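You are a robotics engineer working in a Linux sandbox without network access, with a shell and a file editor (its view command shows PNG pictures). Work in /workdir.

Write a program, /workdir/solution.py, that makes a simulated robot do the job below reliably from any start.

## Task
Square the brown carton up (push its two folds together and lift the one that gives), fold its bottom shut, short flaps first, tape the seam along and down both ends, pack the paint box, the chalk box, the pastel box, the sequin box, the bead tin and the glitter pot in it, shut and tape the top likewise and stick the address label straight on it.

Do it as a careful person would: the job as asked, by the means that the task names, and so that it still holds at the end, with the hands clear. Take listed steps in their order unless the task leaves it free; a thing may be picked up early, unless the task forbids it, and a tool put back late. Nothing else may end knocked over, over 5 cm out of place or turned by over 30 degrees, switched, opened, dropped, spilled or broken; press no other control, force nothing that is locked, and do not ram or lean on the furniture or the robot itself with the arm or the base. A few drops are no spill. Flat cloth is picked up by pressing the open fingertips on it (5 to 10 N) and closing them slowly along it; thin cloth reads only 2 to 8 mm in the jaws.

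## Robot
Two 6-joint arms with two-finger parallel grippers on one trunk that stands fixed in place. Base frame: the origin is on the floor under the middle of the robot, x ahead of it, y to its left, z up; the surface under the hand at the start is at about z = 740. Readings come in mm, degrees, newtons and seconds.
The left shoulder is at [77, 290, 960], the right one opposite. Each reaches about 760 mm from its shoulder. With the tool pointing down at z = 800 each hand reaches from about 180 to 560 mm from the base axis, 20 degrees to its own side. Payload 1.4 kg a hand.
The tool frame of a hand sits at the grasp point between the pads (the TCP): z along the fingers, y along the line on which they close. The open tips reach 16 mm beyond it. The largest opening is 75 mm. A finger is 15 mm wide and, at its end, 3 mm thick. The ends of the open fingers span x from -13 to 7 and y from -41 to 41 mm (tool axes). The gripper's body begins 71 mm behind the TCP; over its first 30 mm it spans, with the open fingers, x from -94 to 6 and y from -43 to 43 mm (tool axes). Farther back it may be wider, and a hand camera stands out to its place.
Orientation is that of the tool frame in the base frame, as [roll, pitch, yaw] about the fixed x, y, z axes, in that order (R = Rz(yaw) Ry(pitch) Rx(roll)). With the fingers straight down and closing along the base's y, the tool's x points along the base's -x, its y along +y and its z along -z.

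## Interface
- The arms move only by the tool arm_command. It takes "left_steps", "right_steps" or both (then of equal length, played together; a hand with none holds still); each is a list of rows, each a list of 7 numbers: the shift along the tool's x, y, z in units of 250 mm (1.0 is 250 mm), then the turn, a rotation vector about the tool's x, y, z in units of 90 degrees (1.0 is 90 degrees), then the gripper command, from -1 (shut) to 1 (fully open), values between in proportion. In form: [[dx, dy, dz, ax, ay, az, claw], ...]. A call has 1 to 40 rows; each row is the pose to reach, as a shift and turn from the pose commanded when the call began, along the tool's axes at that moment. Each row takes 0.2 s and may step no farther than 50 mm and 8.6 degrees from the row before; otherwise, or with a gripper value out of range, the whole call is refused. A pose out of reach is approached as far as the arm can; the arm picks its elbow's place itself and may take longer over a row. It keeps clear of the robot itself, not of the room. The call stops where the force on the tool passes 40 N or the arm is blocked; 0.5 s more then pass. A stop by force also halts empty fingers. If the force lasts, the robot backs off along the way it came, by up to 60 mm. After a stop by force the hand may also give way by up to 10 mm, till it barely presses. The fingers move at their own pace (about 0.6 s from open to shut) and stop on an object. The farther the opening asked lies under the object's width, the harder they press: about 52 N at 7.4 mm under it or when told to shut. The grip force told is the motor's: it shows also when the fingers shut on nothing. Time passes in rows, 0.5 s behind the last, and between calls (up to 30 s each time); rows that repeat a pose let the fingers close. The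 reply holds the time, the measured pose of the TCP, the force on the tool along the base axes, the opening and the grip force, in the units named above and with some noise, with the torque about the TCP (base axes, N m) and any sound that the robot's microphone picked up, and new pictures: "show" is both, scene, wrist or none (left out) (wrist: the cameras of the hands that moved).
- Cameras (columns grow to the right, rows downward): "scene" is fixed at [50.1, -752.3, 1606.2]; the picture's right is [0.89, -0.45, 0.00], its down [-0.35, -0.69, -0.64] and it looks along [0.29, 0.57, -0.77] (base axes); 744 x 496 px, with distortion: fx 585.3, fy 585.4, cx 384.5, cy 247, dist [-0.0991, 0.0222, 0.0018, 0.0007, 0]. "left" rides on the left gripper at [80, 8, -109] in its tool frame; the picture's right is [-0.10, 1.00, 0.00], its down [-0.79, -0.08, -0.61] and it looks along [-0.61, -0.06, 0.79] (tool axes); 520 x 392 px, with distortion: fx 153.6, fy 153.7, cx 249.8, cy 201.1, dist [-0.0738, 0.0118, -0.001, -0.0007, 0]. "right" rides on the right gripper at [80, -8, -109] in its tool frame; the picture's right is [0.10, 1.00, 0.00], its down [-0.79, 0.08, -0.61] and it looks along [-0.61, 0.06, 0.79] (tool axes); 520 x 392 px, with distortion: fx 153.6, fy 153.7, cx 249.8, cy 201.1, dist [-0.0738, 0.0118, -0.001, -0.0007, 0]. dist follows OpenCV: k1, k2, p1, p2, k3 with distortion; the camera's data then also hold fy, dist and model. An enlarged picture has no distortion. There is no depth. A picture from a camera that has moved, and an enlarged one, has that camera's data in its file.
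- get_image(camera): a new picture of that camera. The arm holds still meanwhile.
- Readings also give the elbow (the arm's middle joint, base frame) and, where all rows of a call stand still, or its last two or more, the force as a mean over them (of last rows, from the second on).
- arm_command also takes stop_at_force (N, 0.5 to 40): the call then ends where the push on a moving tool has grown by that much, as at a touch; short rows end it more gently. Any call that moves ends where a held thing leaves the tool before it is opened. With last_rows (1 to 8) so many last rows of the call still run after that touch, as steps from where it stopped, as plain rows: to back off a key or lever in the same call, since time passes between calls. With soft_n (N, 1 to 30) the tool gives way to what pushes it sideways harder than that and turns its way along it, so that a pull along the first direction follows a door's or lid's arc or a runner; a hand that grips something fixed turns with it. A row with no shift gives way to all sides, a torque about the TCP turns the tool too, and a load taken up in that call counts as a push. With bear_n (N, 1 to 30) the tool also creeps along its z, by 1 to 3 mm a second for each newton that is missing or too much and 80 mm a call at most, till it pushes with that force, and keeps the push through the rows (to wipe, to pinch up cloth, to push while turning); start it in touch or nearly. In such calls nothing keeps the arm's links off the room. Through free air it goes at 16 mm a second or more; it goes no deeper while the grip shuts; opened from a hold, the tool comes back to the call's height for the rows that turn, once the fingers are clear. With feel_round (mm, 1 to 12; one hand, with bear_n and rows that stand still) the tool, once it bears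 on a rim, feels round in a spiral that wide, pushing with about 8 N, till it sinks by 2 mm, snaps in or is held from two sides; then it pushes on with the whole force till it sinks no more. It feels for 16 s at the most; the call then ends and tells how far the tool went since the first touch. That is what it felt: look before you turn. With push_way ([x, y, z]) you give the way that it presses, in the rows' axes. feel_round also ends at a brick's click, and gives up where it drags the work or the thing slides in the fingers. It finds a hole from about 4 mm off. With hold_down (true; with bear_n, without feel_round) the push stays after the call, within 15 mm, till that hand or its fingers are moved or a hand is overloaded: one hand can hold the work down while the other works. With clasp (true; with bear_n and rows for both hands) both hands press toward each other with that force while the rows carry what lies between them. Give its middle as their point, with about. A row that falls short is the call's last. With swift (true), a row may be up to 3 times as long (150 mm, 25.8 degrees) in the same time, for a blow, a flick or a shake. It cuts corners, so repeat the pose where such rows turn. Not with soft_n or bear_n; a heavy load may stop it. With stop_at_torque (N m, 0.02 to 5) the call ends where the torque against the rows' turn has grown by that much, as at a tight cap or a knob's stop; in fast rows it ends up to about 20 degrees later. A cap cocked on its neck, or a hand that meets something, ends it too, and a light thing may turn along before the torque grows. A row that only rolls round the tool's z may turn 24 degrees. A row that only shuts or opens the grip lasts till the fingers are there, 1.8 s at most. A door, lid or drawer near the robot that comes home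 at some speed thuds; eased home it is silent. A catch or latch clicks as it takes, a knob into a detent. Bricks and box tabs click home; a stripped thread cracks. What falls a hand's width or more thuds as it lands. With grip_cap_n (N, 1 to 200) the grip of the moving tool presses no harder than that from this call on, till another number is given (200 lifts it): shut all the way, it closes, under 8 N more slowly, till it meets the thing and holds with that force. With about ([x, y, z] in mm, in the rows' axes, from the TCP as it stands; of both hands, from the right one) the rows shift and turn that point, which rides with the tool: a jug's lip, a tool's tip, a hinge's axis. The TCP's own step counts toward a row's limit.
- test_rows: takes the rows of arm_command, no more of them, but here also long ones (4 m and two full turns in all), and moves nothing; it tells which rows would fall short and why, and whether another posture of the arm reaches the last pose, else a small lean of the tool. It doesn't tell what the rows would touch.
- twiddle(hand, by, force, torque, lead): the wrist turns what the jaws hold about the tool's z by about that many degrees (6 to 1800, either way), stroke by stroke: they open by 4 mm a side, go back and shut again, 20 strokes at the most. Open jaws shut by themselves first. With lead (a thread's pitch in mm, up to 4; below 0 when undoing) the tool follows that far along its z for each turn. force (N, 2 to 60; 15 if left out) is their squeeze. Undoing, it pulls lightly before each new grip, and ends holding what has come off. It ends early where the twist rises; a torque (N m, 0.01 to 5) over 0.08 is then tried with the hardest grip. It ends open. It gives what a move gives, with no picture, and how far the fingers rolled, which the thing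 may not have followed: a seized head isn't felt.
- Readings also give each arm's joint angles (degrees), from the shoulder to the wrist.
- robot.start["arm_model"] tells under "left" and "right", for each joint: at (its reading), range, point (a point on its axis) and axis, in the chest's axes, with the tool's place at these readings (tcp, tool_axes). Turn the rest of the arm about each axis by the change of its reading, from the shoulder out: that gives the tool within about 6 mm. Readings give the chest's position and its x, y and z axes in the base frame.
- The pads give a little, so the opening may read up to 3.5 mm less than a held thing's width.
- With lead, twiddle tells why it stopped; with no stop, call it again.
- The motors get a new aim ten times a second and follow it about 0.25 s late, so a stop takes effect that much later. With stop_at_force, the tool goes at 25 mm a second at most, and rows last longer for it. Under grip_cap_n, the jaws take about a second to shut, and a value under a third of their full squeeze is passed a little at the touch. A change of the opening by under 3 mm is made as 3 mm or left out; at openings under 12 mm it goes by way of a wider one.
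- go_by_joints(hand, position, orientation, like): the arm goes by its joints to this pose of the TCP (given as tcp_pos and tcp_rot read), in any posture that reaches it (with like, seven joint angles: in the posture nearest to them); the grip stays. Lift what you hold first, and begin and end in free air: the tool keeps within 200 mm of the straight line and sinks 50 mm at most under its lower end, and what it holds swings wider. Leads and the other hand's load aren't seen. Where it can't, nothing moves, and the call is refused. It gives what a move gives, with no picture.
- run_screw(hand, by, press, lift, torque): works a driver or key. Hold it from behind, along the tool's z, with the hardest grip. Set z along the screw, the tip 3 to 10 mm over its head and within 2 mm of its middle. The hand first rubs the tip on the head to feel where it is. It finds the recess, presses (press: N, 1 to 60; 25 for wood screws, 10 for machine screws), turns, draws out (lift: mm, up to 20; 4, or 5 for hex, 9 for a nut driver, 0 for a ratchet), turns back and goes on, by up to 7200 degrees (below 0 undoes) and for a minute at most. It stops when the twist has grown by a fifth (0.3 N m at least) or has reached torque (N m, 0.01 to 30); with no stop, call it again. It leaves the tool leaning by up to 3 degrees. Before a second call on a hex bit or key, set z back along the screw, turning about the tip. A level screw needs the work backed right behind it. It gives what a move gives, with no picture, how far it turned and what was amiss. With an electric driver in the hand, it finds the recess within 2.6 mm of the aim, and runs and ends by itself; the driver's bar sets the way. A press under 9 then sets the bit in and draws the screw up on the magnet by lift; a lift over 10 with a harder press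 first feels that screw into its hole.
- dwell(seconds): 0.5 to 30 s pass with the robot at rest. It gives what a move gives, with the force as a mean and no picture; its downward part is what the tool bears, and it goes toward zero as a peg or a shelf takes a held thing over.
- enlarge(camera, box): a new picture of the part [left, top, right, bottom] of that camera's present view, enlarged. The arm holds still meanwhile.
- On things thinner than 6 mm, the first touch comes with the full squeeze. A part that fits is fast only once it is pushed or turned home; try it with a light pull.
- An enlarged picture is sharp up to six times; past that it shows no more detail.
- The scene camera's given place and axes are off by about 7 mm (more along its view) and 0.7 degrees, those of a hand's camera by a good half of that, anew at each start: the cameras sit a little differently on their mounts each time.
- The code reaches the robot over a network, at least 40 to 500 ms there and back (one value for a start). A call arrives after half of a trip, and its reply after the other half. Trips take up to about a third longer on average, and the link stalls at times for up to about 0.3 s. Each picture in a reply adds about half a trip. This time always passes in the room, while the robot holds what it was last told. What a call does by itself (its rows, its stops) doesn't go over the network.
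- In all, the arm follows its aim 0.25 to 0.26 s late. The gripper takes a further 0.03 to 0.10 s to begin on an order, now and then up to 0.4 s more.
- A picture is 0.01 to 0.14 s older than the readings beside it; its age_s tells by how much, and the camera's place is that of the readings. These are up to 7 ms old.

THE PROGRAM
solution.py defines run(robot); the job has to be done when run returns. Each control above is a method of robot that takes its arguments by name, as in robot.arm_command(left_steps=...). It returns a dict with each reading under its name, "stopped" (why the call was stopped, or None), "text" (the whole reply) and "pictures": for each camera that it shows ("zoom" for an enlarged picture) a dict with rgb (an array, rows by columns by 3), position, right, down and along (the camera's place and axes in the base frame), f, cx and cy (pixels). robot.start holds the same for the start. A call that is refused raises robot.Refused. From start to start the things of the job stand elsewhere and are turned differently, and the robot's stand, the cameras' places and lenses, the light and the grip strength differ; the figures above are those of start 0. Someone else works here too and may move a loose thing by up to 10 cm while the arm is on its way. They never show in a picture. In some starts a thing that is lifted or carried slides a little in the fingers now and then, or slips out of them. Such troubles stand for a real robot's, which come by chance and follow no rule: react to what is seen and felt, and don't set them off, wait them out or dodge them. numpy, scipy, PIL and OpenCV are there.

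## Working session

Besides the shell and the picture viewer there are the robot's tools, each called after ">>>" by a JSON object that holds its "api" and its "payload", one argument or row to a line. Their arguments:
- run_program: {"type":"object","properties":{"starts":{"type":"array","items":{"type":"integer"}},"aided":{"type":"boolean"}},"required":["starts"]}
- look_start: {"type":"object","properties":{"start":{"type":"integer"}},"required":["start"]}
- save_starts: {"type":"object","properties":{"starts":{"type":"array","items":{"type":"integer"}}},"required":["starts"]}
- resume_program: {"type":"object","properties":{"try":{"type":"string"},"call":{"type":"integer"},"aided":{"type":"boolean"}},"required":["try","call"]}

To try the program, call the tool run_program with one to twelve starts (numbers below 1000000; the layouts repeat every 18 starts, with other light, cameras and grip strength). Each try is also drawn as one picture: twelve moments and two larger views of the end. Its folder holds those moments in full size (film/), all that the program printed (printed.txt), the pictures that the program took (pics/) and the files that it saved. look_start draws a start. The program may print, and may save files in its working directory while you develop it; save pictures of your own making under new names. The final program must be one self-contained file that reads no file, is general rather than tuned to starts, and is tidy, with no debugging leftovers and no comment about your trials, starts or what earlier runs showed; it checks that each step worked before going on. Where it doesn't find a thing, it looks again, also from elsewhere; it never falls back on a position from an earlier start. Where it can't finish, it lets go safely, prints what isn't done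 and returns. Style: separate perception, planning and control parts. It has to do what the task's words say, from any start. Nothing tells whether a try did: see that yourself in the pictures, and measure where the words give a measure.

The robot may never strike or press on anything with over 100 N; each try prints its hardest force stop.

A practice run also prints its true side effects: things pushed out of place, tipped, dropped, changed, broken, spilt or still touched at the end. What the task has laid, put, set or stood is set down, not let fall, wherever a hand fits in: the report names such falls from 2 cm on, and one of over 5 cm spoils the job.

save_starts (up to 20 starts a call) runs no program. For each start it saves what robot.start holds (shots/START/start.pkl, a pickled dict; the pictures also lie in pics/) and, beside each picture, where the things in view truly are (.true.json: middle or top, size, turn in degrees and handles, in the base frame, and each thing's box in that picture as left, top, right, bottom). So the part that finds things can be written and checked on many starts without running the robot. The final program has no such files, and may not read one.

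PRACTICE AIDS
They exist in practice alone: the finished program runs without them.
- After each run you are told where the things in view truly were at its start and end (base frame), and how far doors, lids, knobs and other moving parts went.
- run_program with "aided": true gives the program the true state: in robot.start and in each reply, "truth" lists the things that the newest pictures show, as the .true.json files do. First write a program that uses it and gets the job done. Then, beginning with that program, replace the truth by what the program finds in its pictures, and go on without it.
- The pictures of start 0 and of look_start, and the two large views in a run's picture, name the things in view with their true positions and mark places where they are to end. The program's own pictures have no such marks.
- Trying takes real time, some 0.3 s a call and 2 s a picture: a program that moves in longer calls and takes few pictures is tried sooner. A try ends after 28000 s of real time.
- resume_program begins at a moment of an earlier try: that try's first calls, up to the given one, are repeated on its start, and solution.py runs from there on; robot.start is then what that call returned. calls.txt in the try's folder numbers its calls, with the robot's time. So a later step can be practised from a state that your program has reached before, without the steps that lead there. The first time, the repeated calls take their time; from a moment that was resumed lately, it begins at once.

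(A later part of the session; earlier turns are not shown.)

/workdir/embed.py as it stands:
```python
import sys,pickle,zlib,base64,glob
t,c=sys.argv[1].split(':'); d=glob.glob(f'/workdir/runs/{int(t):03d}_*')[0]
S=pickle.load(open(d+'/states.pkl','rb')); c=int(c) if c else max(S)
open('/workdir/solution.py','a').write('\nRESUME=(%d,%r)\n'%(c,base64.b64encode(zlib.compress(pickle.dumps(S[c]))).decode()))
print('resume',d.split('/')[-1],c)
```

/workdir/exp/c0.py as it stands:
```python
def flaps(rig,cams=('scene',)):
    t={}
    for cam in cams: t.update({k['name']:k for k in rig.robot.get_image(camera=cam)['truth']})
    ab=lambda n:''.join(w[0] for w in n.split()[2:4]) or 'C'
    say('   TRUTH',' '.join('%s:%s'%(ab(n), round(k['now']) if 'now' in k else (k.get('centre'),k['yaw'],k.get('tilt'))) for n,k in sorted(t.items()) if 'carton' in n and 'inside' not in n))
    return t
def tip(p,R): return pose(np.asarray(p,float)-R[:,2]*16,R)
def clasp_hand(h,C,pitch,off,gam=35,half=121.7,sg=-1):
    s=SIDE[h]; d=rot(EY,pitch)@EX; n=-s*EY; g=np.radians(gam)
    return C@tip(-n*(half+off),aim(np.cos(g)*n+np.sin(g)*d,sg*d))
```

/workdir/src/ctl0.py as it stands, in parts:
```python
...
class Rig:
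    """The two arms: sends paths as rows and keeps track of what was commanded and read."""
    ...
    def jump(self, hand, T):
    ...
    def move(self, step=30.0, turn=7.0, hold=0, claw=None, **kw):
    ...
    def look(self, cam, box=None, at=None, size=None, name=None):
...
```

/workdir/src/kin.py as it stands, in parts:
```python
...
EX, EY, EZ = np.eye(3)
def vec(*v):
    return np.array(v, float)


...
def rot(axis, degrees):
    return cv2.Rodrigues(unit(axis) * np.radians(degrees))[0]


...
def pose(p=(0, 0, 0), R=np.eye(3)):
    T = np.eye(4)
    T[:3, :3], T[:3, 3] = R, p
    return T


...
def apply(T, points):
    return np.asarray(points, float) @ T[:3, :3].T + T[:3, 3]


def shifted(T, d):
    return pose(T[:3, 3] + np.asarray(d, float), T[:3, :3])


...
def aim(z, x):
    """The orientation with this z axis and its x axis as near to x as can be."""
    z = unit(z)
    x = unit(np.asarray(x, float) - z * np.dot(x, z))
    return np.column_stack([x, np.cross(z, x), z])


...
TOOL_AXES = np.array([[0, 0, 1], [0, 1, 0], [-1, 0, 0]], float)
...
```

View /workdir/tmp/a.png

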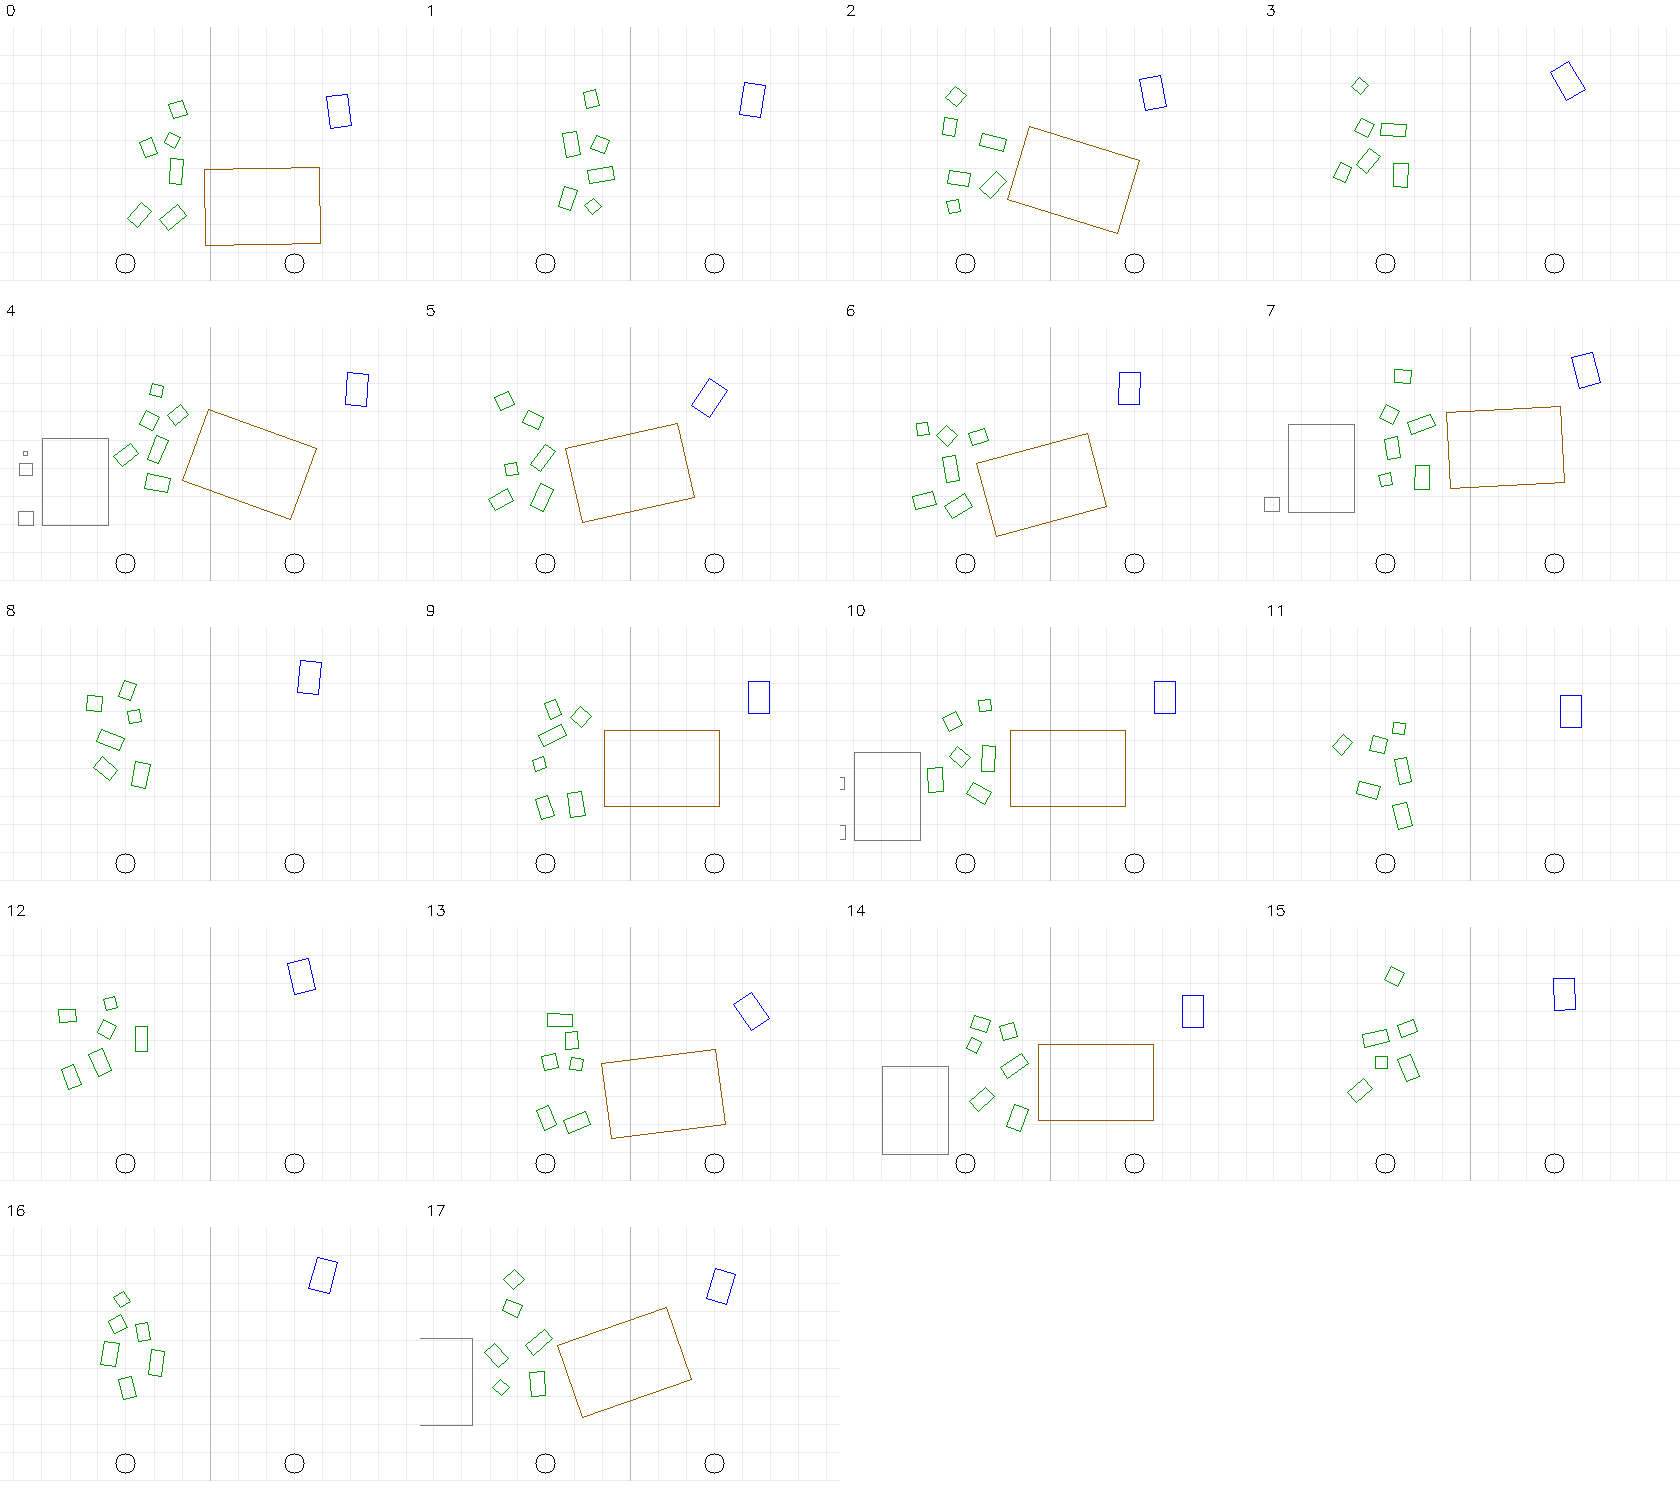

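```bash
cd /workdir && cat > exp/e12.py <<'EOF'
def dirn(C,hd,pitch):
    return C[:3,:3]@rot(EZ,hd)@rot(EY,pitch)@EX
def experiment(robot):
    rig=Rig(robot)
    C=pose((403,-77,740),rot(EZ,-15))
    RL=aim(dirn(C,-50,50),EZ)
    L=lambda z:tip(apply(C,(0,105,z)),RL)
    def R(th,r=45,off=5,z=70):
        t=np.radians(th); d=vec(-np.cos(t),np.sin(t),0); n=vec(-np.sin(t),-np.cos(t),0)
        return tip(apply(C,vec(-50.5,-120,z)+d*r+n*off),aim(dirn(C,np.interp(th,[0,90,140],[80,45,25]),50),EZ))
    rig.jump('left',L(220)); rig.jump('right',shifted(R(0,off=40),(0,0,60)))
    rig.move(left=L(180),right=R(0,off=25),claw=-1,step=15)
    rig.move(left=(L(171),-EZ*7),step=5,hold=1); flaps(rig)
    for top in (45,90,115,140):
        rig.move(right=[R(t) for t in range(0,top+1,5)],step=10,hold=2); flaps(rig,('scene','right'))
        if top in(90,140): rig.look('right',at=apply(C,(-50,-80,80)),size=400); rig.look('scene',at=apply(C,(-50,0,80)),size=500)
        rig.move(right=[R(t) for t in range(top,-1,-10)]+[R(0,off=25)],step=15); flaps(rig,('scene','right'))
        robot.dwell(seconds=10); flaps(rig,('scene','right'))
EOF
./b exp/g0.py exp/c0.py exp/e12.py
```

```text
   !! margin left -28.688198880611566 [ 24.4   8.7 115.3  23.5  65.3 146.7]
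jump left None [-0.  0. -0.]
--
   !! margin left -28.688198880611566 [ 24.4  12.5 120.7  14.3  65.3 146.7]
   !! margin left -28.688198880611566 [ 24.4   9.3 116.5  21.7  65.3 146.7]
   !! margin left -28.688198880611566 [ 24.4  10.  117.6  19.9  65.3 146.7]
   !! margin left -28.688198880611566 [ 24.4  10.8 118.7  18.   65.3 146.7]
   !! margin left -28.688198880611566 [ 24.4  11.6 119.8  16.2  65.3 146.7]
   !! margin left -28.688198880611566 [ 24.4  12.5 120.7  14.3  65.3 146.7]
move 3 l [426.  34. 932.] err [-0.  0. -0.] 0d F [0 0 0] o 0.0 ['']
--
   !! margin left -28.688198880611566 [ 24.4  13.5 121.8  12.2  65.3 146.7]
   !! margin left -28.688198880611566 [ 24.4  12.5 120.8  14.1  65.3 146.7]
   !! margin left -28.688198880611566 [ 24.4  12.6 120.9  14.   65.3 146.7]
   !! margin left -28.688198880611566 [ 24.4  12.7 121.   13.8  65.3 146.7]
   !! margin left -28.688198880611566 [ 24.4  12.8 121.1  13.7  65.3 146.7]
   !! margin left -28.688198880611566 [ 24.4  12.9 121.2  13.5  65.3 146.7]
   !! margin left -28.688198880611566 [ 24.4  12.9 121.2  13.3  65.3 146.7]
   !! margin left -28.688198880611566 [ 24.4  13.  121.3  13.2  65.3 146.7]
   !! margin left -28.688198880611566 [ 24.4  13.1 121.4  13.   65.3 146.7]
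   !! margin left -28.688198880611566 [ 24.4  13.2 121.5  12.9  65.3 146.7]
   !! margin left -28.688198880611566 [ 24.4  13.3 121.6  12.7  65.3 146.7]
   !! margin left -28.688198880611566 [ 24.4  13.3 121.6  12.5  65.3 146.7]
   !! margin left -28.688198880611566 [ 24.4  13.4 121.7  12.4  65.3 146.7]
   !! margin left -28.688198880611566 [ 24.4  13.5 121.8  12.2  65.3 146.7]
   !! margin left -28.688198880611566 [ 24.4  13.5 121.8  12.2  65.3 146.7]
move 4 l [403.  53. 878.] err [-23.  19. -45.] 11d F [0 0 0] o 0.0 ['']
--
   !! margin right 0.9258515379915764 [ -3.6   2.9 167.5  -7.4  53.2 117.1]
   !! margin right 0.9258515379915764 [ -3.6   2.9 167.5  -7.4  53.2 117.1]
   !! margin right -3.9728886034965285 [ -1.4   1.9 169.3 -11.1  54.6 122. ]
   !! margin right -3.9728886034965285 [ -1.4   1.9 169.3 -11.1  54.6 122. ]
   !! margin right -8.86537683448212 [  1.    1.2 170.8 -14.7  56.1 126.9]
   !! margin right -8.86537683448212 [  1.    1.2 170.8 -14.7  56.1 126.9]
   !! margin right -13.694855957690919 [  3.5   0.7 172.2 -18.2  57.9 131.7]
   !! margin right -13.694855957690919 [  3.5   0.7 172.2 -18.2  57.9 131.7]
   !! margin right -18.40979882467849 [  6.    0.5 173.4 -21.6  59.9 136.4]
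   !! margin right -18.40979882467849 [  6.    0.5 173.4 -21.6  59.9 136.4]
   !! margin right -22.967186012413862 [  8.7   0.5 174.3 -24.7  62.1 141. ]
   !! margin right -22.967186012413862 [  8.7   0.5 174.3 -24.7  62.1 141. ]
   !! margin right -27.33442686915626 [ 11.3   0.7 175.  -27.6  64.5 145.3]
   !! margin right -27.33442686915626 [ 11.3   0.7 175.  -27.6  64.5 145.3]
   !! margin right -31.489853809407208 [ 13.8   1.  175.5 -30.2  66.9 149.5]
   !! margin right -31.489853809407208 [ 13.8   1.  175.5 -30.2  66.9 149.5]
   !! margin right -35.42203289096037 [ 16.3   1.5 175.8 -32.5  69.4 153.4]
   !! margin right -35.42203289096037 [ 16.3   1.5 175.8 -32.5  69.4 153.4]
   !! margin right -39.128297741332545 [ 18.7   2.1 175.9 -34.4  71.9 157.1]
   !! margin right 0.9258515379915764 [ -3.6   2.9 167.5  -7.4  53.2 117.1]
   !! margin right -3.9728886034965285 [ -1.4   1.9 169.3 -11.1  54.6 122. ]
   !! margin right -8.86537683448212 [  1.    1.2 170.8 -14.7  56.1 126.9]
   !! margin right -13.694855957690919 [  3.5   0.7 172.2 -18.2  57.9 131.7]
   !! margin right -18.40979882467849 [  6.    0.5 173.4 -21.6  59.9 136.4]
   !! margin right -22.967186012413833 [  8.7   0.5 174.3 -24.7  62.1 141. ]
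   !! margin right -27.33442686915626 [ 11.3   0.7 175.  -27.6  64.5 145.3]
   !! margin right -31.489853809407236 [ 13.8   1.  175.5 -30.2  66.9 149.5]
   !! margin right -35.42203289096037 [ 16.3   1.5 175.8 -32.5  69.4 153.4]
   !! margin right -39.128297741332574 [ 18.7   2.1 175.9 -34.4  71.9 157.1]
   !! margin right -39.128297741332574 [ 18.7   2.1 175.9 -34.4  71.9 157.1]
   !! margin right -39.128297741332574 [ 18.7   2.1 175.9 -34.4  71.9 157.1]
move 6 r [ 289. -151.  822.] err [-0. -0. -0.] 0d F [0 0 0] o 0.0 ['']
--
   !! margin right -39.128297741332545 [ 18.7   2.1 175.9 -34.4  71.9 157.1]
   !! margin right -39.128297741332545 [ 18.7   2.1 175.9 -34.4  71.9 157.1]
   !! margin right -31.489853809407208 [ 13.8   1.  175.5 -30.2  66.9 149.5]
   !! margin right -31.489853809407208 [ 13.8   1.  175.5 -30.2  66.9 149.5]
   !! margin right -22.967186012413862 [  8.7   0.5 174.3 -24.7  62.1 141. ]
   !! margin right -22.967186012413862 [  8.7   0.5 174.3 -24.7  62.1 141. ]
   !! margin right -13.694855957690919 [  3.5   0.7 172.2 -18.2  57.9 131.7]
   !! margin right -13.694855957690919 [  3.5   0.7 172.2 -18.2  57.9 131.7]
   !! margin right -3.9728886034965285 [ -1.4   1.9 169.3 -11.1  54.6 122. ]
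   !! margin right -3.9728886034965285 [ -1.4   1.9 169.3 -11.1  54.6 122. ]
   !! margin right -39.128297741332574 [ 18.7   2.1 175.9 -34.4  71.9 157.1]
   !! margin right -31.489853809407208 [ 13.8   1.  175.5 -30.2  66.9 149.5]
   !! margin right -22.967186012413833 [  8.7   0.5 174.3 -24.7  62.1 141. ]
   !! margin right -13.694855957690919 [  3.5   0.7 172.2 -18.2  57.9 131.7]
   !! margin right -3.9728886034965285 [ -1.4   1.9 169.3 -11.1  54.6 122. ]
move 9 r [ 269. -202.  822.] err [-0.  0. -0.] 0d F [0 0 0] o 0.0 ['']
--
   !! margin right 0.9258515379915764 [ -3.6   2.9 167.5  -7.4  53.2 117.1]
   !! margin right 0.9258515379915764 [ -3.6   2.9 167.5  -7.4  53.2 117.1]
   !! margin right -3.9728886034965285 [ -1.4   1.9 169.3 -11.1  54.6 122. ]
   !! margin right -3.9728886034965285 [ -1.4   1.9 169.3 -11.1  54.6 122. ]
   !! margin right -8.86537683448212 [  1.    1.2 170.8 -14.7  56.1 126.9]
   !! margin right -8.86537683448212 [  1.    1.2 170.8 -14.7  56.1 126.9]
   !! margin right -13.694855957690919 [  3.5   0.7 172.2 -18.2  57.9 131.7]
   !! margin right -13.694855957690919 [  3.5   0.7 172.2 -18.2  57.9 131.7]
   !! margin right -18.40979882467849 [  6.    0.5 173.4 -21.6  59.9 136.4]
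   !! margin right -18.40979882467849 [  6.    0.5 173.4 -21.6  59.9 136.4]
   !! margin right -22.967186012413862 [  8.7   0.5 174.3 -24.7  62.1 141. ]
   !! margin right -22.967186012413862 [  8.7   0.5 174.3 -24.7  62.1 141. ]
   !! margin right -27.33442686915626 [ 11.3   0.7 175.  -27.6  64.5 145.3]
   !! margin right -27.33442686915626 [ 11.3   0.7 175.  -27.6  64.5 145.3]
   !! margin right -31.489853809407208 [ 13.8   1.  175.5 -30.2  66.9 149.5]
   !! margin right -31.489853809407208 [ 13.8   1.  175.5 -30.2  66.9 149.5]
   !! margin right -35.42203289096037 [ 16.3   1.5 175.8 -32.5  69.4 153.4]
   !! margin right -35.42203289096037 [ 16.3   1.5 175.8 -32.5  69.4 153.4]
   !! margin right -39.128297741332545 [ 18.7   2.1 175.9 -34.4  71.9 157.1]
   !! margin right -39.128297741332545 [ 18.7   2.1 175.9 -34.4  71.9 157.1]
   !! margin right -42.61292661265395 [ 20.9   2.7 175.9 -35.9  74.4 160.6]
   !! margin right -42.61292661265395 [ 20.9   2.7 175.9 -35.9  74.4 160.6]
   !! margin right -45.885296630254345 [ 22.9   3.4 175.7 -37.2  76.9 163.9]
   !! margin right -45.885296630254345 [ 22.9   3.4 175.7 -37.2  76.9 163.9]
   !! margin right -48.958228476587834 [ 24.8   4.  175.3 -38.1  79.3 167. ]
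   !! margin right -48.958228476587834 [ 24.8   4.  175.3 -38.1  79.3 167. ]
   !! margin right -51.84662399289857 [ 26.6   4.6 174.9 -38.8  81.6 169.8]
   !! margin right -51.84662399289857 [ 26.6   4.6 174.9 -38.8  81.6 169.8]
   !! margin right -54.56641892048535 [ 28.1   5.2 174.3 -39.1  83.8 172.6]
   !! margin right -54.56641892048535 [ 28.1   5.2 174.3 -39.1  83.8 172.6]
   !! margin right -57.13382536413249 [ 29.5   5.8 173.7 -39.3  85.9 175.1]
   !! margin right -57.13382536413249 [ 29.5   5.8 173.7 -39.3  85.9 175.1]
   !! margin right -59.564816671437825 [ 30.7   6.3 173.1 -39.3  88.  177.6]
   !! margin right -59.564816671437825 [ 30.7   6.3 173.1 -39.3  88.  177.6]
   !! margin right -61.87480230476436 [ 31.8   6.8 172.4 -39.2  89.9 179.9]
   !! margin right -61.87480230476436 [ 31.8   6.8 172.4 -39.2  89.9 179.9]
   !! margin right -59.921555684738166 [  32.7    7.3  171.6  -38.9   91.7 -177.9]
   !! margin right 0.9258515379915764 [ -3.6   2.9 167.5  -7.4  53.2 117.1]
   !! margin right -3.9728886034965285 [ -1.4   1.9 169.3 -11.1  54.6 122. ]
   !! margin right -8.86537683448212 [  1.    1.2 170.8 -14.7  56.1 126.9]
   !! margin right -13.694855957690919 [  3.5   0.7 172.2 -18.2  57.9 131.7]
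   !! margin right -18.40979882467849 [  6.    0.5 173.4 -21.6  59.9 136.4]
   !! margin right -22.967186012413833 [  8.7   0.5 174.3 -24.7  62.1 141. ]
   !! margin right -27.33442686915626 [ 11.3   0.7 175.  -27.6  64.5 145.3]
   !! margin right -31.489853809407236 [ 13.8   1.  175.5 -30.2  66.9 149.5]
   !! margin right -35.42203289096037 [ 16.3   1.5 175.8 -32.5  69.4 153.4]
   !! margin right -39.128297741332574 [ 18.7   2.1 175.9 -34.4  71.9 157.1]
   !! margin right -42.61292661265395 [ 20.9   2.7 175.9 -35.9  74.4 160.6]
   !! margin right -45.885296630254345 [ 22.9   3.4 175.7 -37.2  76.9 163.9]
   !! margin right -48.958228476587834 [ 24.8   4.  175.3 -38.1  79.3 167. ]
   !! margin right -51.84662399289857 [ 26.6   4.6 174.9 -38.8  81.6 169.8]
   !! margin right -54.56641892048535 [ 28.1   5.2 174.3 -39.1  83.8 172.6]
   !! margin right -57.13382536413249 [ 29.5   5.8 173.7 -39.3  85.9 175.1]
   !! margin right -59.564816671437825 [ 30.7   6.3 173.1 -39.3  88.  177.6]
   !! margin right -61.87480230476436 [ 31.8   6.8 172.4 -39.2  89.9 179.9]
   !! margin right -59.921555684738166 [  32.7    7.3  171.6  -38.9   91.7 -177.9]
   !! margin right -59.921555684738166 [  32.7    7.3  171.6  -38.9   91.7 -177.9]
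   !! margin right -59.921555684738166 [  32.7    7.3  171.6  -38.9   91.7 -177.9]
move 15 r [ 321. -140.  822.] err [-0.  0. -0.] 0d F [0 0 0] o 0.0 ['']
--
   !! margin right -59.921555684738166 [  32.7    7.3  171.6  -38.9   91.7 -177.9]
   !! margin right -59.921555684738166 [  32.7    7.3  171.6  -38.9   91.7 -177.9]
   !! margin right -59.564816671437825 [ 30.7   6.3 173.1 -39.3  88.  177.6]
   !! margin right -59.564816671437825 [ 30.7   6.3 173.1 -39.3  88.  177.6]
   !! margin right -54.56641892048535 [ 28.1   5.2 174.3 -39.1  83.8 172.6]
   !! margin right -54.56641892048535 [ 28.1   5.2 174.3 -39.1  83.8 172.6]
   !! margin right -48.958228476587834 [ 24.8   4.  175.3 -38.1  79.3 167. ]
   !! margin right -48.958228476587834 [ 24.8   4.  175.3 -38.1  79.3 167. ]
   !! margin right -42.61292661265395 [ 20.9   2.7 175.9 -35.9  74.4 160.6]
   !! margin right -42.61292661265395 [ 20.9   2.7 175.9 -35.9  74.4 160.6]
   !! margin right -35.42203289096037 [ 16.3   1.5 175.8 -32.5  69.4 153.4]
   !! margin right -35.42203289096037 [ 16.3   1.5 175.8 -32.5  69.4 153.4]
   !! margin right -27.33442686915626 [ 11.3   0.7 175.  -27.6  64.5 145.3]
   !! margin right -27.33442686915626 [ 11.3   0.7 175.  -27.6  64.5 145.3]
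   !! margin right -18.40979882467849 [  6.    0.5 173.4 -21.6  59.9 136.4]
   !! margin right -18.40979882467849 [  6.    0.5 173.4 -21.6  59.9 136.4]
   !! margin right -8.86537683448212 [  1.    1.2 170.8 -14.7  56.1 126.9]
   !! margin right -8.86537683448212 [  1.    1.2 170.8 -14.7  56.1 126.9]
   !! margin right 0.9258515379915764 [ -3.6   2.9 167.5  -7.4  53.2 117.1]
   !! margin right 0.9258515379915764 [ -3.6   2.9 167.5  -7.4  53.2 117.1]
   !! margin right -59.921555684738166 [  32.7    7.3  171.6  -38.9   91.7 -177.9]
   !! margin right -59.564816671437825 [ 30.7   6.3 173.1 -39.3  88.  177.6]
   !! margin right -54.56641892048535 [ 28.1   5.2 174.3 -39.1  83.8 172.6]
   !! margin right -48.958228476587834 [ 24.8   4.  175.3 -38.1  79.3 167. ]
   !! margin right -42.61292661265395 [ 20.9   2.7 175.9 -35.9  74.4 160.6]
   !! margin right -35.42203289096037 [ 16.3   1.5 175.8 -32.5  69.4 153.4]
   !! margin right -27.334426869156232 [ 11.3   0.7 175.  -27.6  64.5 145.3]
   !! margin right -18.40979882467849 [  6.    0.5 173.4 -21.6  59.9 136.4]
   !! margin right -8.86537683448212 [  1.    1.2 170.8 -14.7  56.1 126.9]
   !! margin right 0.9258515379915764 [ -3.6   2.9 167.5  -7.4  53.2 117.1]
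move 20 r [ 269. -202.  822.] err [-0.  0. -0.] 0d F [0 0 0] o 0.0 ['']
--
   !! margin right 0.9258515379915764 [ -3.6   2.9 167.5  -7.4  53.2 117.1]
   !! margin right 0.9258515379915764 [ -3.6   2.9 167.5  -7.4  53.2 117.1]
   !! margin right -3.9728886034965285 [ -1.4   1.9 169.3 -11.1  54.6 122. ]
   !! margin right -3.9728886034965285 [ -1.4   1.9 169.3 -11.1  54.6 122. ]
   !! margin right -8.86537683448212 [  1.    1.2 170.8 -14.7  56.1 126.9]
   !! margin right -8.86537683448212 [  1.    1.2 170.8 -14.7  56.1 126.9]
   !! margin right -13.694855957690919 [  3.5   0.7 172.2 -18.2  57.9 131.7]
   !! margin right -13.694855957690919 [  3.5   0.7 172.2 -18.2  57.9 131.7]
   !! margin right -18.40979882467849 [  6.    0.5 173.4 -21.6  59.9 136.4]
   !! margin right -18.40979882467849 [  6.    0.5 173.4 -21.6  59.9 136.4]
   !! margin right -22.967186012413862 [  8.7   0.5 174.3 -24.7  62.1 141. ]
   !! margin right -22.967186012413862 [  8.7   0.5 174.3 -24.7  62.1 141. ]
   !! margin right -27.33442686915626 [ 11.3   0.7 175.  -27.6  64.5 145.3]
   !! margin right -27.33442686915626 [ 11.3   0.7 175.  -27.6  64.5 145.3]
   !! margin right -31.489853809407208 [ 13.8   1.  175.5 -30.2  66.9 149.5]
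   !! margin right -31.489853809407208 [ 13.8   1.  175.5 -30.2  66.9 149.5]
   !! margin right -35.42203289096037 [ 16.3   1.5 175.8 -32.5  69.4 153.4]
   !! margin right -35.42203289096037 [ 16.3   1.5 175.8 -32.5  69.4 153.4]
   !! margin right -39.128297741332545 [ 18.7   2.1 175.9 -34.4  71.9 157.1]
   !! margin right -39.128297741332545 [ 18.7   2.1 175.9 -34.4  71.9 157.1]
   !! margin right -42.61292661265395 [ 20.9   2.7 175.9 -35.9  74.4 160.6]
   !! margin right -42.61292661265395 [ 20.9   2.7 175.9 -35.9  74.4 160.6]
   !! margin right -45.885296630254345 [ 22.9   3.4 175.7 -37.2  76.9 163.9]
   !! margin right -45.885296630254345 [ 22.9   3.4 175.7 -37.2  76.9 163.9]
   !! margin right -48.958228476587834 [ 24.8   4.  175.3 -38.1  79.3 167. ]
   !! margin right -48.958228476587834 [ 24.8   4.  175.3 -38.1  79.3 167. ]
   !! margin right -51.84662399289857 [ 26.6   4.6 174.9 -38.8  81.6 169.8]
   !! margin right -51.84662399289857 [ 26.6   4.6 174.9 -38.8  81.6 169.8]
   !! margin right -54.56641892048535 [ 28.1   5.2 174.3 -39.1  83.8 172.6]
   !! margin right -54.56641892048535 [ 28.1   5.2 174.3 -39.1  83.8 172.6]
   !! margin right -57.13382536413249 [ 29.5   5.8 173.7 -39.3  85.9 175.1]
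   !! margin right -57.13382536413249 [ 29.5   5.8 173.7 -39.3  85.9 175.1]
   !! margin right -59.564816671437825 [ 30.7   6.3 173.1 -39.3  88.  177.6]
   !! margin right -59.564816671437825 [ 30.7   6.3 173.1 -39.3  88.  177.6]
< truncated lines 205-227 >
...1]
   !! margin right -42.61292661265395 [ 20.9   2.7 175.9 -35.9  74.4 160.6]
   !! margin right -45.885296630254345 [ 22.9   3.4 175.7 -37.2  76.9 163.9]
   !! margin right -48.958228476587834 [ 24.8   4.  175.3 -38.1  79.3 167. ]
   !! margin right -51.84662399289857 [ 26.6   4.6 174.9 -38.8  81.6 169.8]
   !! margin right -54.56641892048535 [ 28.1   5.2 174.3 -39.1  83.8 172.6]
   !! margin right -57.13382536413249 [ 29.5   5.8 173.7 -39.3  85.9 175.1]
   !! margin right -59.564816671437825 [ 30.7   6.3 173.1 -39.3  88.  177.6]
   !! margin right -61.87480230476436 [ 31.8   6.8 172.4 -39.2  89.9 179.9]
   !! margin right -59.921555684738166 [  32.7    7.3  171.6  -38.9   91.7 -177.9]
   !! margin right -57.729686435435724 [  33.6    7.7  170.9  -38.5   93.6 -175.7]
   !! margin right -55.618415100629306 [  34.3    8.1  170.1  -38.    95.3 -173.6]
   !! margin right -53.57528017562237 [  34.9    8.5  169.4  -37.4   97.  -171.6]
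   !! margin right -51.58858385385133 [  35.5    8.9  168.6  -36.7   98.6 -169.6]
   !! margin right -49.64731563694767 [  36.     9.2  167.9  -36.   100.2 -167.6]
   !! margin right -49.64731563694767 [  36.     9.2  167.9  -36.   100.2 -167.6]
   !! margin right -49.64731563694767 [  36.     9.2  167.9  -36.   100.2 -167.6]
move 26 r [ 339. -146.  822.] err [-0. -0. -0.] 0d F [0 0 0] o 0.0 ['']
--
   !! margin right -49.64731563694764 [  36.     9.2  167.9  -36.   100.2 -167.6]
   !! margin right -49.64731563694764 [  36.     9.2  167.9  -36.   100.2 -167.6]
   !! margin right -53.57528017562237 [  34.9    8.5  169.4  -37.4   97.  -171.6]
   !! margin right -53.57528017562237 [  34.9    8.5  169.4  -37.4   97.  -171.6]
   !! margin right -57.729686435435724 [  33.6    7.7  170.9  -38.5   93.6 -175.7]
   !! margin right -57.729686435435724 [  33.6    7.7  170.9  -38.5   93.6 -175.7]
   !! margin right -61.87480230476436 [ 31.8   6.8 172.4 -39.2  89.9 179.9]
   !! margin right -61.87480230476436 [ 31.8   6.8 172.4 -39.2  89.9 179.9]
   !! margin right -57.13382536413249 [ 29.5   5.8 173.7 -39.3  85.9 175.1]
   !! margin right -57.13382536413249 [ 29.5   5.8 173.7 -39.3  85.9 175.1]
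   !! margin right -51.84662399289857 [ 26.6   4.6 174.9 -38.8  81.6 169.8]
   !! margin right -51.84662399289857 [ 26.6   4.6 174.9 -38.8  81.6 169.8]
   !! margin right -45.885296630254345 [ 22.9   3.4 175.7 -37.2  76.9 163.9]
   !! margin right -45.885296630254345 [ 22.9   3.4 175.7 -37.2  76.9 163.9]
   !! margin right -39.128297741332545 [ 18.7   2.1 175.9 -34.4  71.9 157.1]
   !! margin right -39.128297741332545 [ 18.7   2.1 175.9 -34.4  71.9 157.1]
   !! margin right -31.489853809407208 [ 13.8   1.  175.5 -30.2  66.9 149.5]
   !! margin right -31.489853809407208 [ 13.8   1.  175.5 -30.2  66.9 149.5]
   !! margin right -22.967186012413862 [  8.7   0.5 174.3 -24.7  62.1 141. ]
   !! margin right -22.967186012413862 [  8.7   0.5 174.3 -24.7  62.1 141. ]
   !! margin right -13.694855957690919 [  3.5   0.7 172.2 -18.2  57.9 131.7]
   !! margin right -13.694855957690919 [  3.5   0.7 172.2 -18.2  57.9 131.7]
   !! margin right -3.9728886034965285 [ -1.4   1.9 169.3 -11.1  54.6 122. ]
   !! margin right -3.9728886034965285 [ -1.4   1.9 169.3 -11.1  54.6 122. ]
   !! margin right -49.64731563694767 [  36.     9.2  167.9  -36.   100.2 -167.6]
   !! margin right -53.57528017562237 [  34.9    8.5  169.4  -37.4   97.  -171.6]
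   !! margin right -57.729686435435724 [  33.6    7.7  170.9  -38.5   93.6 -175.7]
   !! margin right -61.87480230476433 [ 31.8   6.8 172.4 -39.2  89.9 179.9]
   !! margin right -57.13382536413249 [ 29.5   5.8 173.7 -39.3  85.9 175.1]
   !! margin right -51.84662399289854 [ 26.6   4.6 174.9 -38.8  81.6 169.8]
   !! margin right -45.885296630254345 [ 22.9   3.4 175.7 -37.2  76.9 163.9]
   !! margin right -39.128297741332574 [ 18.7   2.1 175.9 -34.4  71.9 157.1]
   !! margin right -31.489853809407208 [ 13.8   1.  175.5 -30.2  66.9 149.5]
   !! margin right -22.967186012413833 [  8.7   0.5 174.3 -24.7  62.1 141. ]
   !! margin right -13.694855957690919 [  3.5   0.7 172.2 -18.2  57.9 131.7]
   !! margin right -3.9728886034965285 [ -1.4   1.9 169.3 -11.1  54.6 122. ]
move 29 r [ 269. -202.  822.] err [-0.  0. -0.] 0d F [0 0 0] o 0.0 ['']
--
   !! margin right 0.9258515379915764 [ -3.6   2.9 167.5  -7.4  53.2 117.1]
   !! margin right 0.9258515379915764 [ -3.6   2.9 167.5  -7.4  53.2 117.1]
   !! margin right -3.9728886034965285 [ -1.4   1.9 169.3 -11.1  54.6 122. ]
   !! margin right -3.9728886034965285 [ -1.4   1.9 169.3 -11.1  54.6 122. ]
   !! margin right -8.86537683448212 [  1.    1.2 170.8 -14.7  56.1 126.9]
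   !! margin right -8.86537683448212 [  1.    1.2 170.8 -14.7  56.1 126.9]
   !! margin right -13.694855957690919 [  3.5   0.7 172.2 -18.2  57.9 131.7]
   !! margin right -13.694855957690919 [  3.5   0.7 172.2 -18.2  57.9 131.7]
   !! margin right -18.40979882467849 [  6.    0.5 173.4 -21.6  59.9 136.4]
   !! margin right -18.40979882467849 [  6.    0.5 173.4 -21.6  59.9 136.4]
   !! margin right -22.967186012413862 [  8.7   0.5 174.3 -24.7  62.1 141. ]
   !! margin right -22.967186012413862 [  8.7   0.5 174.3 -24.7  62.1 141. ]
   !! margin right -27.33442686915626 [ 11.3   0.7 175.  -27.6  64.5 145.3]
   !! margin right -27.33442686915626 [ 11.3   0.7 175.  -27.6  64.5 145.3]
   !! margin right -31.489853809407208 [ 13.8   1.  175.5 -30.2  66.9 149.5]
   !! margin right -31.489853809407208 [ 13.8   1.  175.5 -30.2  66.9 149.5]
   !! margin right -35.42203289096037 [ 16.3   1.5 175.8 -32.5  69.4 153.4]
   !! margin right -35.42203289096037 [ 16.3   1.5 175.8 -32.5  69.4 153.4]
   !! margin right -39.128297741332545 [ 18.7   2.1 175.9 -34.4  71.9 157.1]
   !! margin right -39.128297741332545 [ 18.7   2.1 175.9 -34.4  71.9 157.1]
   !! margin right -42.61292661265395 [ 20.9   2.7 175.9 -35.9  74.4 160.6]
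   !! margin right -42.61292661265395 [ 20.9   2.7 175.9 -35.9  74.4 160.6]
   !! margin right -45.885296630254345 [ 22.9   3.4 175.7 -37.2  76.9 163.9]
   !! margin right -45.885296630254345 [ 22.9   3.4 175.7 -37.2  76.9 163.9]
   !! margin right -48.958228476587834 [ 24.8   4.  175.3 -38.1  79.3 167. ]
   !! margin right -48.958228476587834 [ 24.8   4.  175.3 -38.1  79.3 167. ]
   !! margin right -51.84662399289857 [ 26.6   4.6 174.9 -38.8  81.6 169.8]
   !! margin right -51.84662399289857 [ 26.6   4.6 174.9 -38.8  81.6 169.8]
   !! margin right -54.56641892048535 [ 28.1   5.2 174.3 -39.1  83.8 172.6]
   !! margin right -54.56641892048535 [ 28.1   5.2 174.3 -39.1  83.8 172.6]
   !! margin right -57.13382536413249 [ 29.5   5.8 173.7 -39.3  85.9 175.1]
   !! margin right -57.13382536413249 [ 29.5   5.8 173.7 -39.3  85.9 175.1]
   !! margin right -59.564816671437825 [ 30.7   6.3 173.1 -39.3  88.  177.6]
   !! margin right -59.564816671437825 [ 30.7   6.3 173.1 -39.3  88.  177.6]
   !! margin right -61.87480230476436 [ 31.8   6.8 172.4 -39.2  89.9 179.9]
   !! margin right -61.87480230476436 [ 31.8   6.8 172.4 -39.2  89.9 179.9]
   !! margin right -59.921555684738166 [  32.7    7.3  171.6  -38.9   91.7 -177.9]
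   !! margin right -59.921555684738166 [  32.7    7.3  171.6  -38.9   91.7 -177.9]
   !! margin right -57.729686435435724 [  33.6    7.7  170.9  -38.5   93.6 -175.7]
   !! margin right -57.729686435435724 [  33.6    7.7  170.9  -38.5   93.6 -175.7]
   !! margin right -55.618415100629306 [  34.3    8.1  170.1  -38.    95.3 -173.6]
   !! margin right -55.618415100629306 [  34.3    8.1  170.1  -38.    95.3 -173.6]
   !! margin right -53.57528017562237 [  34.9    8.5  169.4  -37.4   97.  -171.6]
   !! margin right -53.57528017562237 [  34.9    8.5  169.4  -37.4   97.  -171.6]
   !! margin right -51.58858385385133 [  35.5    8.9  168.6  -36.7   98.6 -169.6]
   !! margin right -51.58858385385133 [  35.5    8.9  168.6  -36.7   98.6 -169.6]
   !! margin right -49.64731563694764 [  36.     9.2  167.9  -36.   100.2 -167.6]
   !! margin right -49.64731563694764 [  36.     9.2  167.9  -36.   100.2 -167.6]
   !! margin right -47.74106693994173 [  36.4    9.5  167.2  -35.2  101.7 -165.7]
   !! margin right -47.74106693994173 [  36.4    9.5  167.2  -35.2  101.7 -165.7]
   !! margin right -45.85994271250672 [  36.7    9.8  166.5  -34.4  103.1 -163.9]
   !! margin right -45.85994271250672 [  36.7    9.8  166.5  -34.4  103.1 -163.9]
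   !! margin right -43.994474072389266 [  37.    10.   165.8  -33.5  104.5 -162. ]
   !! margin right -43.994474072389266 [  37.    10.   165.8  -33.5  104.5 -162. ]
   !! margin right -42.13553461166563 [  37.3   10.3  165.2  -32.6  105.9 -160.1]
   !! margin right -42.13553461166563 [  37.3   10.3  165.2  -32.6  105.9 -160.1]
   !! margin right -40.27426222179483 [  37.5   10.5  164.6  -31.7  107.3 -158.3]
   !! margin right 0.9258515379915764 [ -3.6   2.9 167.5  -7.4  53.2 117.1]
   !! margin right -3.9728886034965285 [ -1.4   1.9 169.3 -11.1  54.6 122. ]
   !! margin right -8.86537683448212 [  1.    1.2 170.8 -14.7  56.1 126.9]
   !! margin right -13.694855957690919 [  3.5   0.7 172.2 -18.2  57.9 131.7]
   !! margin right -18.40979882467849 [  6.    0.5 173.4 -21.6  59.9 136.4]
   !! margin right -22.967186012413833 [  8.7   0.5 174.3 -24.7  62.1 141. ]
   !! margin right -27.33442686915626 [ 11.3   0.7 175.  -27.6  64.5 145.3]
   !! margin right -31.489853809407236 [ 13.8   1.  175.5 -30.2  66.9 149.5]
   !! margin right -35.42203289096037 [ 16.3   1.5 175.8 -32.5  69.4 153.4]
   !! margin right -39.128297741332574 [ 18.7   2.1 175.9 -34.4  71.9 157.1]
   !! margin right -42.61292661265395 [ 20.9   2.7 175.9 -35.9  74.4 160.6]
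   !! margin right -45.885296630254345 [ 22.9   3.4 175.7 -37.2  76.9 163.9]
   !! margin right -48.958228476587834 [ 24.8   4.  175.3 -38.1  79.3 167. ]
   !! margin right -51.84662399289857 [ 26.6   4.6 174.9 -38.8  81.6 169.8]
   !! margin right -54.56641892048535 [ 28.1   5.2 174.3 -39.1  83.8 172.6]
   !! margin right -57.13382536413249 [ 29.5   5.8 173.7 -39.3  85.9 175.1]
   !! margin right -59.564816671437825 [ 30.7   6.3 173.1 -39.3  88.  177.6]
   !! margin right -61.87480230476436 [ 31.8   6.8 172.4 -39.2  89.9 179.9]
   !! margin right -59.921555684738166 [  32.7    7.3  171.6  -38.9   91.7 -177.9]
   !! margin right -57.729686435435724 [  33.6    7.7  170.9  -38.5   93.6 -175.7]
   !! margin right -55.618415100629306 [  34.3    8.1  170.1  -38.    95.3 -173.6]
   !! margin right -53.57528017562237 [  34.9    8.5  169.4  -37.4   97.  -171.6]
   !! margin right -51.58858385385133 [  35.5    8.9  168.6  -36.7   98.6 -169.6]
   !! margin right -49.64731563694767 [  36.     9.2  167.9  -36.   100.2 -167.6]
   !! margin right -47.74106693994173 [  36.4    9.5  167.2  -35.2  101.7 -165.7]
   !! margin right -45.85994271250672 [  36.7    9.8  166.5  -34.4  103.1 -163.9]
   !! margin right -43.994474072389266 [  37.    10.   165.8  -33.5  104.5 -162. ]
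   !! margin right -42.13553461166563 [  37.3   10.3  165.2  -32.6  105.9 -160.1]
   !! margin right -40.2742622217948 [  37.5   10.5  164.6  -31.7  107.3 -158.3]
   !! margin right -40.2742622217948 [  37.5   10.5  164.6  -31.7  107.3 -158.3]
   !! margin right -40.2742622217948 [  37.5   10.5  164.6  -31.7  107.3 -158.3]
move 35 r [ 352. -158.  822.] err [-0. -0. -0.] 0d F [0 0 0] o 0.0 ['']
--
   !! margin right -40.27426222179483 [  37.5   10.5  164.6  -31.7  107.3 -158.3]
   !! margin right -40.27426222179483 [  37.5   10.5  164.6  -31.7  107.3 -158.3]
   !! margin right -43.994474072389266 [  37.    10.   165.8  -33.5  104.5 -162. ]
   !! margin right -43.994474072389266 [  37.    10.   165.8  -33.5  104.5 -162. ]
   !! margin right -47.74106693994173 [  36.4    9.5  167.2  -35.2  101.7 -165.7]
   !! margin right -47.74106693994173 [  36.4    9.5  167.2  -35.2  101.7 -165.7]
   !! margin right -51.58858385385133 [  35.5    8.9  168.6  -36.7   98.6 -169.6]
   !! margin right -51.58858385385133 [  35.5    8.9  168.6  -36.7   98.6 -169.6]
   !! margin right -55.618415100629306 [  34.3    8.1  170.1  -38.    95.3 -173.6]
   !! margin right -55.618415100629306 [  34.3    8.1  170.1  -38.    95.3 -173.6]
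   !! margin right -59.921555684738166 [  32.7    7.3  171.6  -38.9   91.7 -177.9]
   !! margin right -59.921555684738166 [  32.7    7.3  171.6  -38.9   91.7 -177.9]
   !! margin right -59.564816671437825 [ 30.7   6.3 173.1 -39.3  88.  177.6]
   !! margin right -59.564816671437825 [ 30.7   6.3 173.1 -39.3  88.  177.6]
   !! margin right -54.56641892048535 [ 28.1   5.2 174.3 -39.1  83.8 172.6]
   !! margin right -54.56641892048535 [ 28.1   5.2 174.3 -39.1  83.8 172.6]
   !! margin right -48.958228476587834 [ 24.8   4.  175.3 -38.1  79.3 167. ]
   !! margin right -48.958228476587834 [ 24.8   4.  175.3 -38.1  79.3 167. ]
   !! margin right -42.61292661265395 [ 20.9   2.7 175.9 -35.9  74.4 160.6]
   !! margin right -42.61292661265395 [ 20.9   2.7 175.9 -35.9  74.4 160.6]
   !! margin right -35.42203289096037 [ 16.3   1.5 175.8 -32.5  69.4 153.4]
   !! margin right -35.42203289096037 [ 16.3   1.5 175.8 -32.5  69.4 153.4]
   !! margin right -27.33442686915626 [ 11.3   0.7 175.  -27.6  64.5 145.3]
   !! margin right -27.33442686915626 [ 11.3   0.7 175.  -27.6  64.5 145.3]
   !! margin right -18.40979882467849 [  6.    0.5 173.4 -21.6  59.9 136.4]
   !! margin right -18.40979882467849 [  6.    0.5 173.4 -21.6  59.9 136.4]
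   !! margin right -8.86537683448212 [  1.    1.2 170.8 -14.7  56.1 126.9]
   !! margin right -8.86537683448212 [  1.    1.2 170.8 -14.7  56.1 126.9]
   !! margin right 0.9258515379915764 [ -3.6   2.9 167.5  -7.4  53.2 117.1]
   !! margin right 0.9258515379915764 [ -3.6   2.9 167.5  -7.4  53.2 117.1]
   !! margin right -40.2742622217948 [  37.5   10.5  164.6  -31.7  107.3 -158.3]
   !! margin right -43.994474072389266 [  37.    10.   165.8  -33.5  104.5 -162. ]
   !! margin right -47.74106693994173 [  36.4    9.5  167.2  -35.2  101.7 -165.7]
   !! margin right -51.58858385385133 [  35.5    8.9  168.6  -36.7   98.6 -169.6]
   !! margin right -55.618415100629306 [  34.3    8.1  170.1  -38.    95.3 -173.6]
   !! margin right -59.921555684738166 [  32.7    7.3  171.6  -38.9   91.7 -177.9]
   !! margin right -59.564816671437825 [ 30.7   6.3 173.1 -39.3  88.  177.6]
   !! margin right -54.56641892048535 [ 28.1   5.2 174.3 -39.1  83.8 172.6]
   !! margin right -48.958228476587834 [ 24.8   4.  175.3 -38.1  79.3 167. ]
   !! margin right -42.61292661265395 [ 20.9   2.7 175.9 -35.9  74.4 160.6]
   !! margin right -35.42203289096037 [ 16.3   1.5 175.8 -32.5  69.4 153.4]
   !! margin right -27.334426869156232 [ 11.3   0.7 175.  -27.6  64.5 145.3]
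   !! margin right -18.40979882467849 [  6.    0.5 173.4 -21.6  59.9 136.4]
   !! margin right -8.86537683448212 [  1.    1.2 170.8 -14.7  56.1 126.9]
   !! margin right 0.9258515379915764 [ -3.6   2.9 167.5  -7.4  53.2 117.1]
move 40 r [ 269. -202.  822.] err [-0.  0. -0.] 0d F [0 0 0] o 0.0 ['']
jump margin left [431.75947844947814, 31.62133795772297, 981.7716361543373] -28.328198880611552
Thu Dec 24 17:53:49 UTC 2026
```

```bash
cd /workdir && cat > b <<'EOF'
#!/bin/bash
cd /workdir; ./build.sh src/kin.py src/cam0.py src/ctl0.py src/dev.py exp/cal4.py "$@"; [ -n "$R" ] && python3 embed.py $R; python3 dry.py > tmp/dry.out 2>&1; n=$(wc -l < tmp/dry.out); if [ $n -gt 10 ]; then head -4 tmp/dry.out | cut -c1-200; echo "... $n lines"; tail -4 tmp/dry.out | cut -c1-200; else cut -c1-200 tmp/dry.out; fi; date
EOF
sed -i 's/cut -c1-${W:-260};/cut -c1-${W:-220} | grep -v "${V:-^$}" | tail -${N:-60};/' show; cat exp/e10.py; cat > exp/e12.py <<'EOF'
def dirn(C,hd,pitch):
    return C[:3,:3]@rot(EZ,hd)@rot(EY,pitch)@EX
def nat(C,hd,pitch,roll=0):
    return C[:3,:3]@rot(EZ,hd)@rot(EY,pitch)@rot(EX,roll)@TOOL_AXES
def experiment(robot):
    rig=Rig(robot)
    C=pose((403,-77,740),rot(EZ,-15))
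    L=lambda z:tip(apply(C,(0,105,z)),nat(C,-40,65))
    def R(th,r=60,off=8):
        t=np.radians(th); d=vec(np.cos(t),0,-np.sin(t)); n=vec(np.sin(t),0,np.cos(t))
        return tip(apply(C,vec(50.5,-90,170)+d*r+n*off),nat(C,30,np.interp(th,[0,60,90,140],[85,90,105,125])))
    rig.jump('left',L(220)); rig.jump('right',R(0,off=30))
    rig.move(left=L(180),right=R(0,off=20),claw=-1,step=15)
    rig.move(left=(L(171),-EZ*7),step=5,hold=1); flaps(rig)
    for top,wait in ((45,0),(90,0),(90,30),(115,0),(140,0)):
        rig.move(right=[R(t) for t in range(0,top+1,5)],step=10,hold=1); flaps(rig,('scene','right'))
        if top in(140,): rig.look('right',at=apply(C,(50,-80,120)),size=400); rig.look('scene',at=apply(C,(50,0,80)),size=500)
        if wait: robot.dwell(seconds=wait)
        rig.move(right=[R(t) for t in range(top,-1,-10)]+[R(0,off=20)],step=15); flaps(rig,('scene','right'))
        robot.dwell(seconds=10); flaps(rig,('scene','right'))
EOF
./b exp/g0.py exp/c0.py exp/e12.py
```

```text
def experiment(robot):
    global say
    rig=Rig(robot); s0=say; say=lambda *a:None
    R=aim(vec(0.2,-0.3,-1),vec(-1,0,0))
    rig.jump('left',tip((440,40,830),R))
    rig.move(left=[tip((440,40,760),R),(tip((440,40,749),R),-EZ*20)],step=15,claw=-1)
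    c=vec(370,-225,752)
    for ax,a,claw in [('y',a,-1) for a in (-50,-42,-36,-30,-20,0,15,22,28,34)]+[('y',a,0.3) for a in (-42,-36,25)]+[('x',a,-1) for a in (15,30,45,60)]:
        R=rot(EY,a)@DOWN if ax=='y' else rot(EY,-a)@rot(EZ,-90)@DOWN
        dz=7*abs(np.sin(np.radians(a)))
        rig.move(right=tip(c+(0,-40,25),R),claw=claw); f=[]
        rig.move(right=(tip(c+(0,-40,dz),R),-EZ*5),step=8)
        for y in (40,-40):
            rig.move(right=(tip(c+(0,y,dz),R),-EZ*5),step=15); f.append(np.r_[rig.force['right'],(rig.read['right']-rig.aimed['right'])[1:3,3]])
        s0(ax,a,claw,'Fy,lag',(f[1]-f[0])[[1,3]]/2,'Fz,dz',(f[0]+f[1])[[2,4]]/2)
        rig.move(right=tip(c+(0,-40,25),R))
   !! margin right 0.4678439955519025 [17.  58.8 46.2 87.5 89.6  2. ]
   !! margin right 0.4678439955519025 [17.  58.8 46.2 87.5 89.6  2. ]
   !! margin right -3.1324644157935495 [17.3 61.3 42.5 91.1 89.4  2.2]
   !! margin right 0.4678439955519025 [17.  58.8 46.2 87.5 89.6  2. ]
... 87 lines
    if q is None: raise ValueError('out of reach %s' % T[:3, 3])
                  ^^^^^^^^^^^^^^^^^^^^^^^^^^^^^^^^^^^^^^^^^^^^^^
ValueError: out of reach [ 409.1 -167.8  870.3]

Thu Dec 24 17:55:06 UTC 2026
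```

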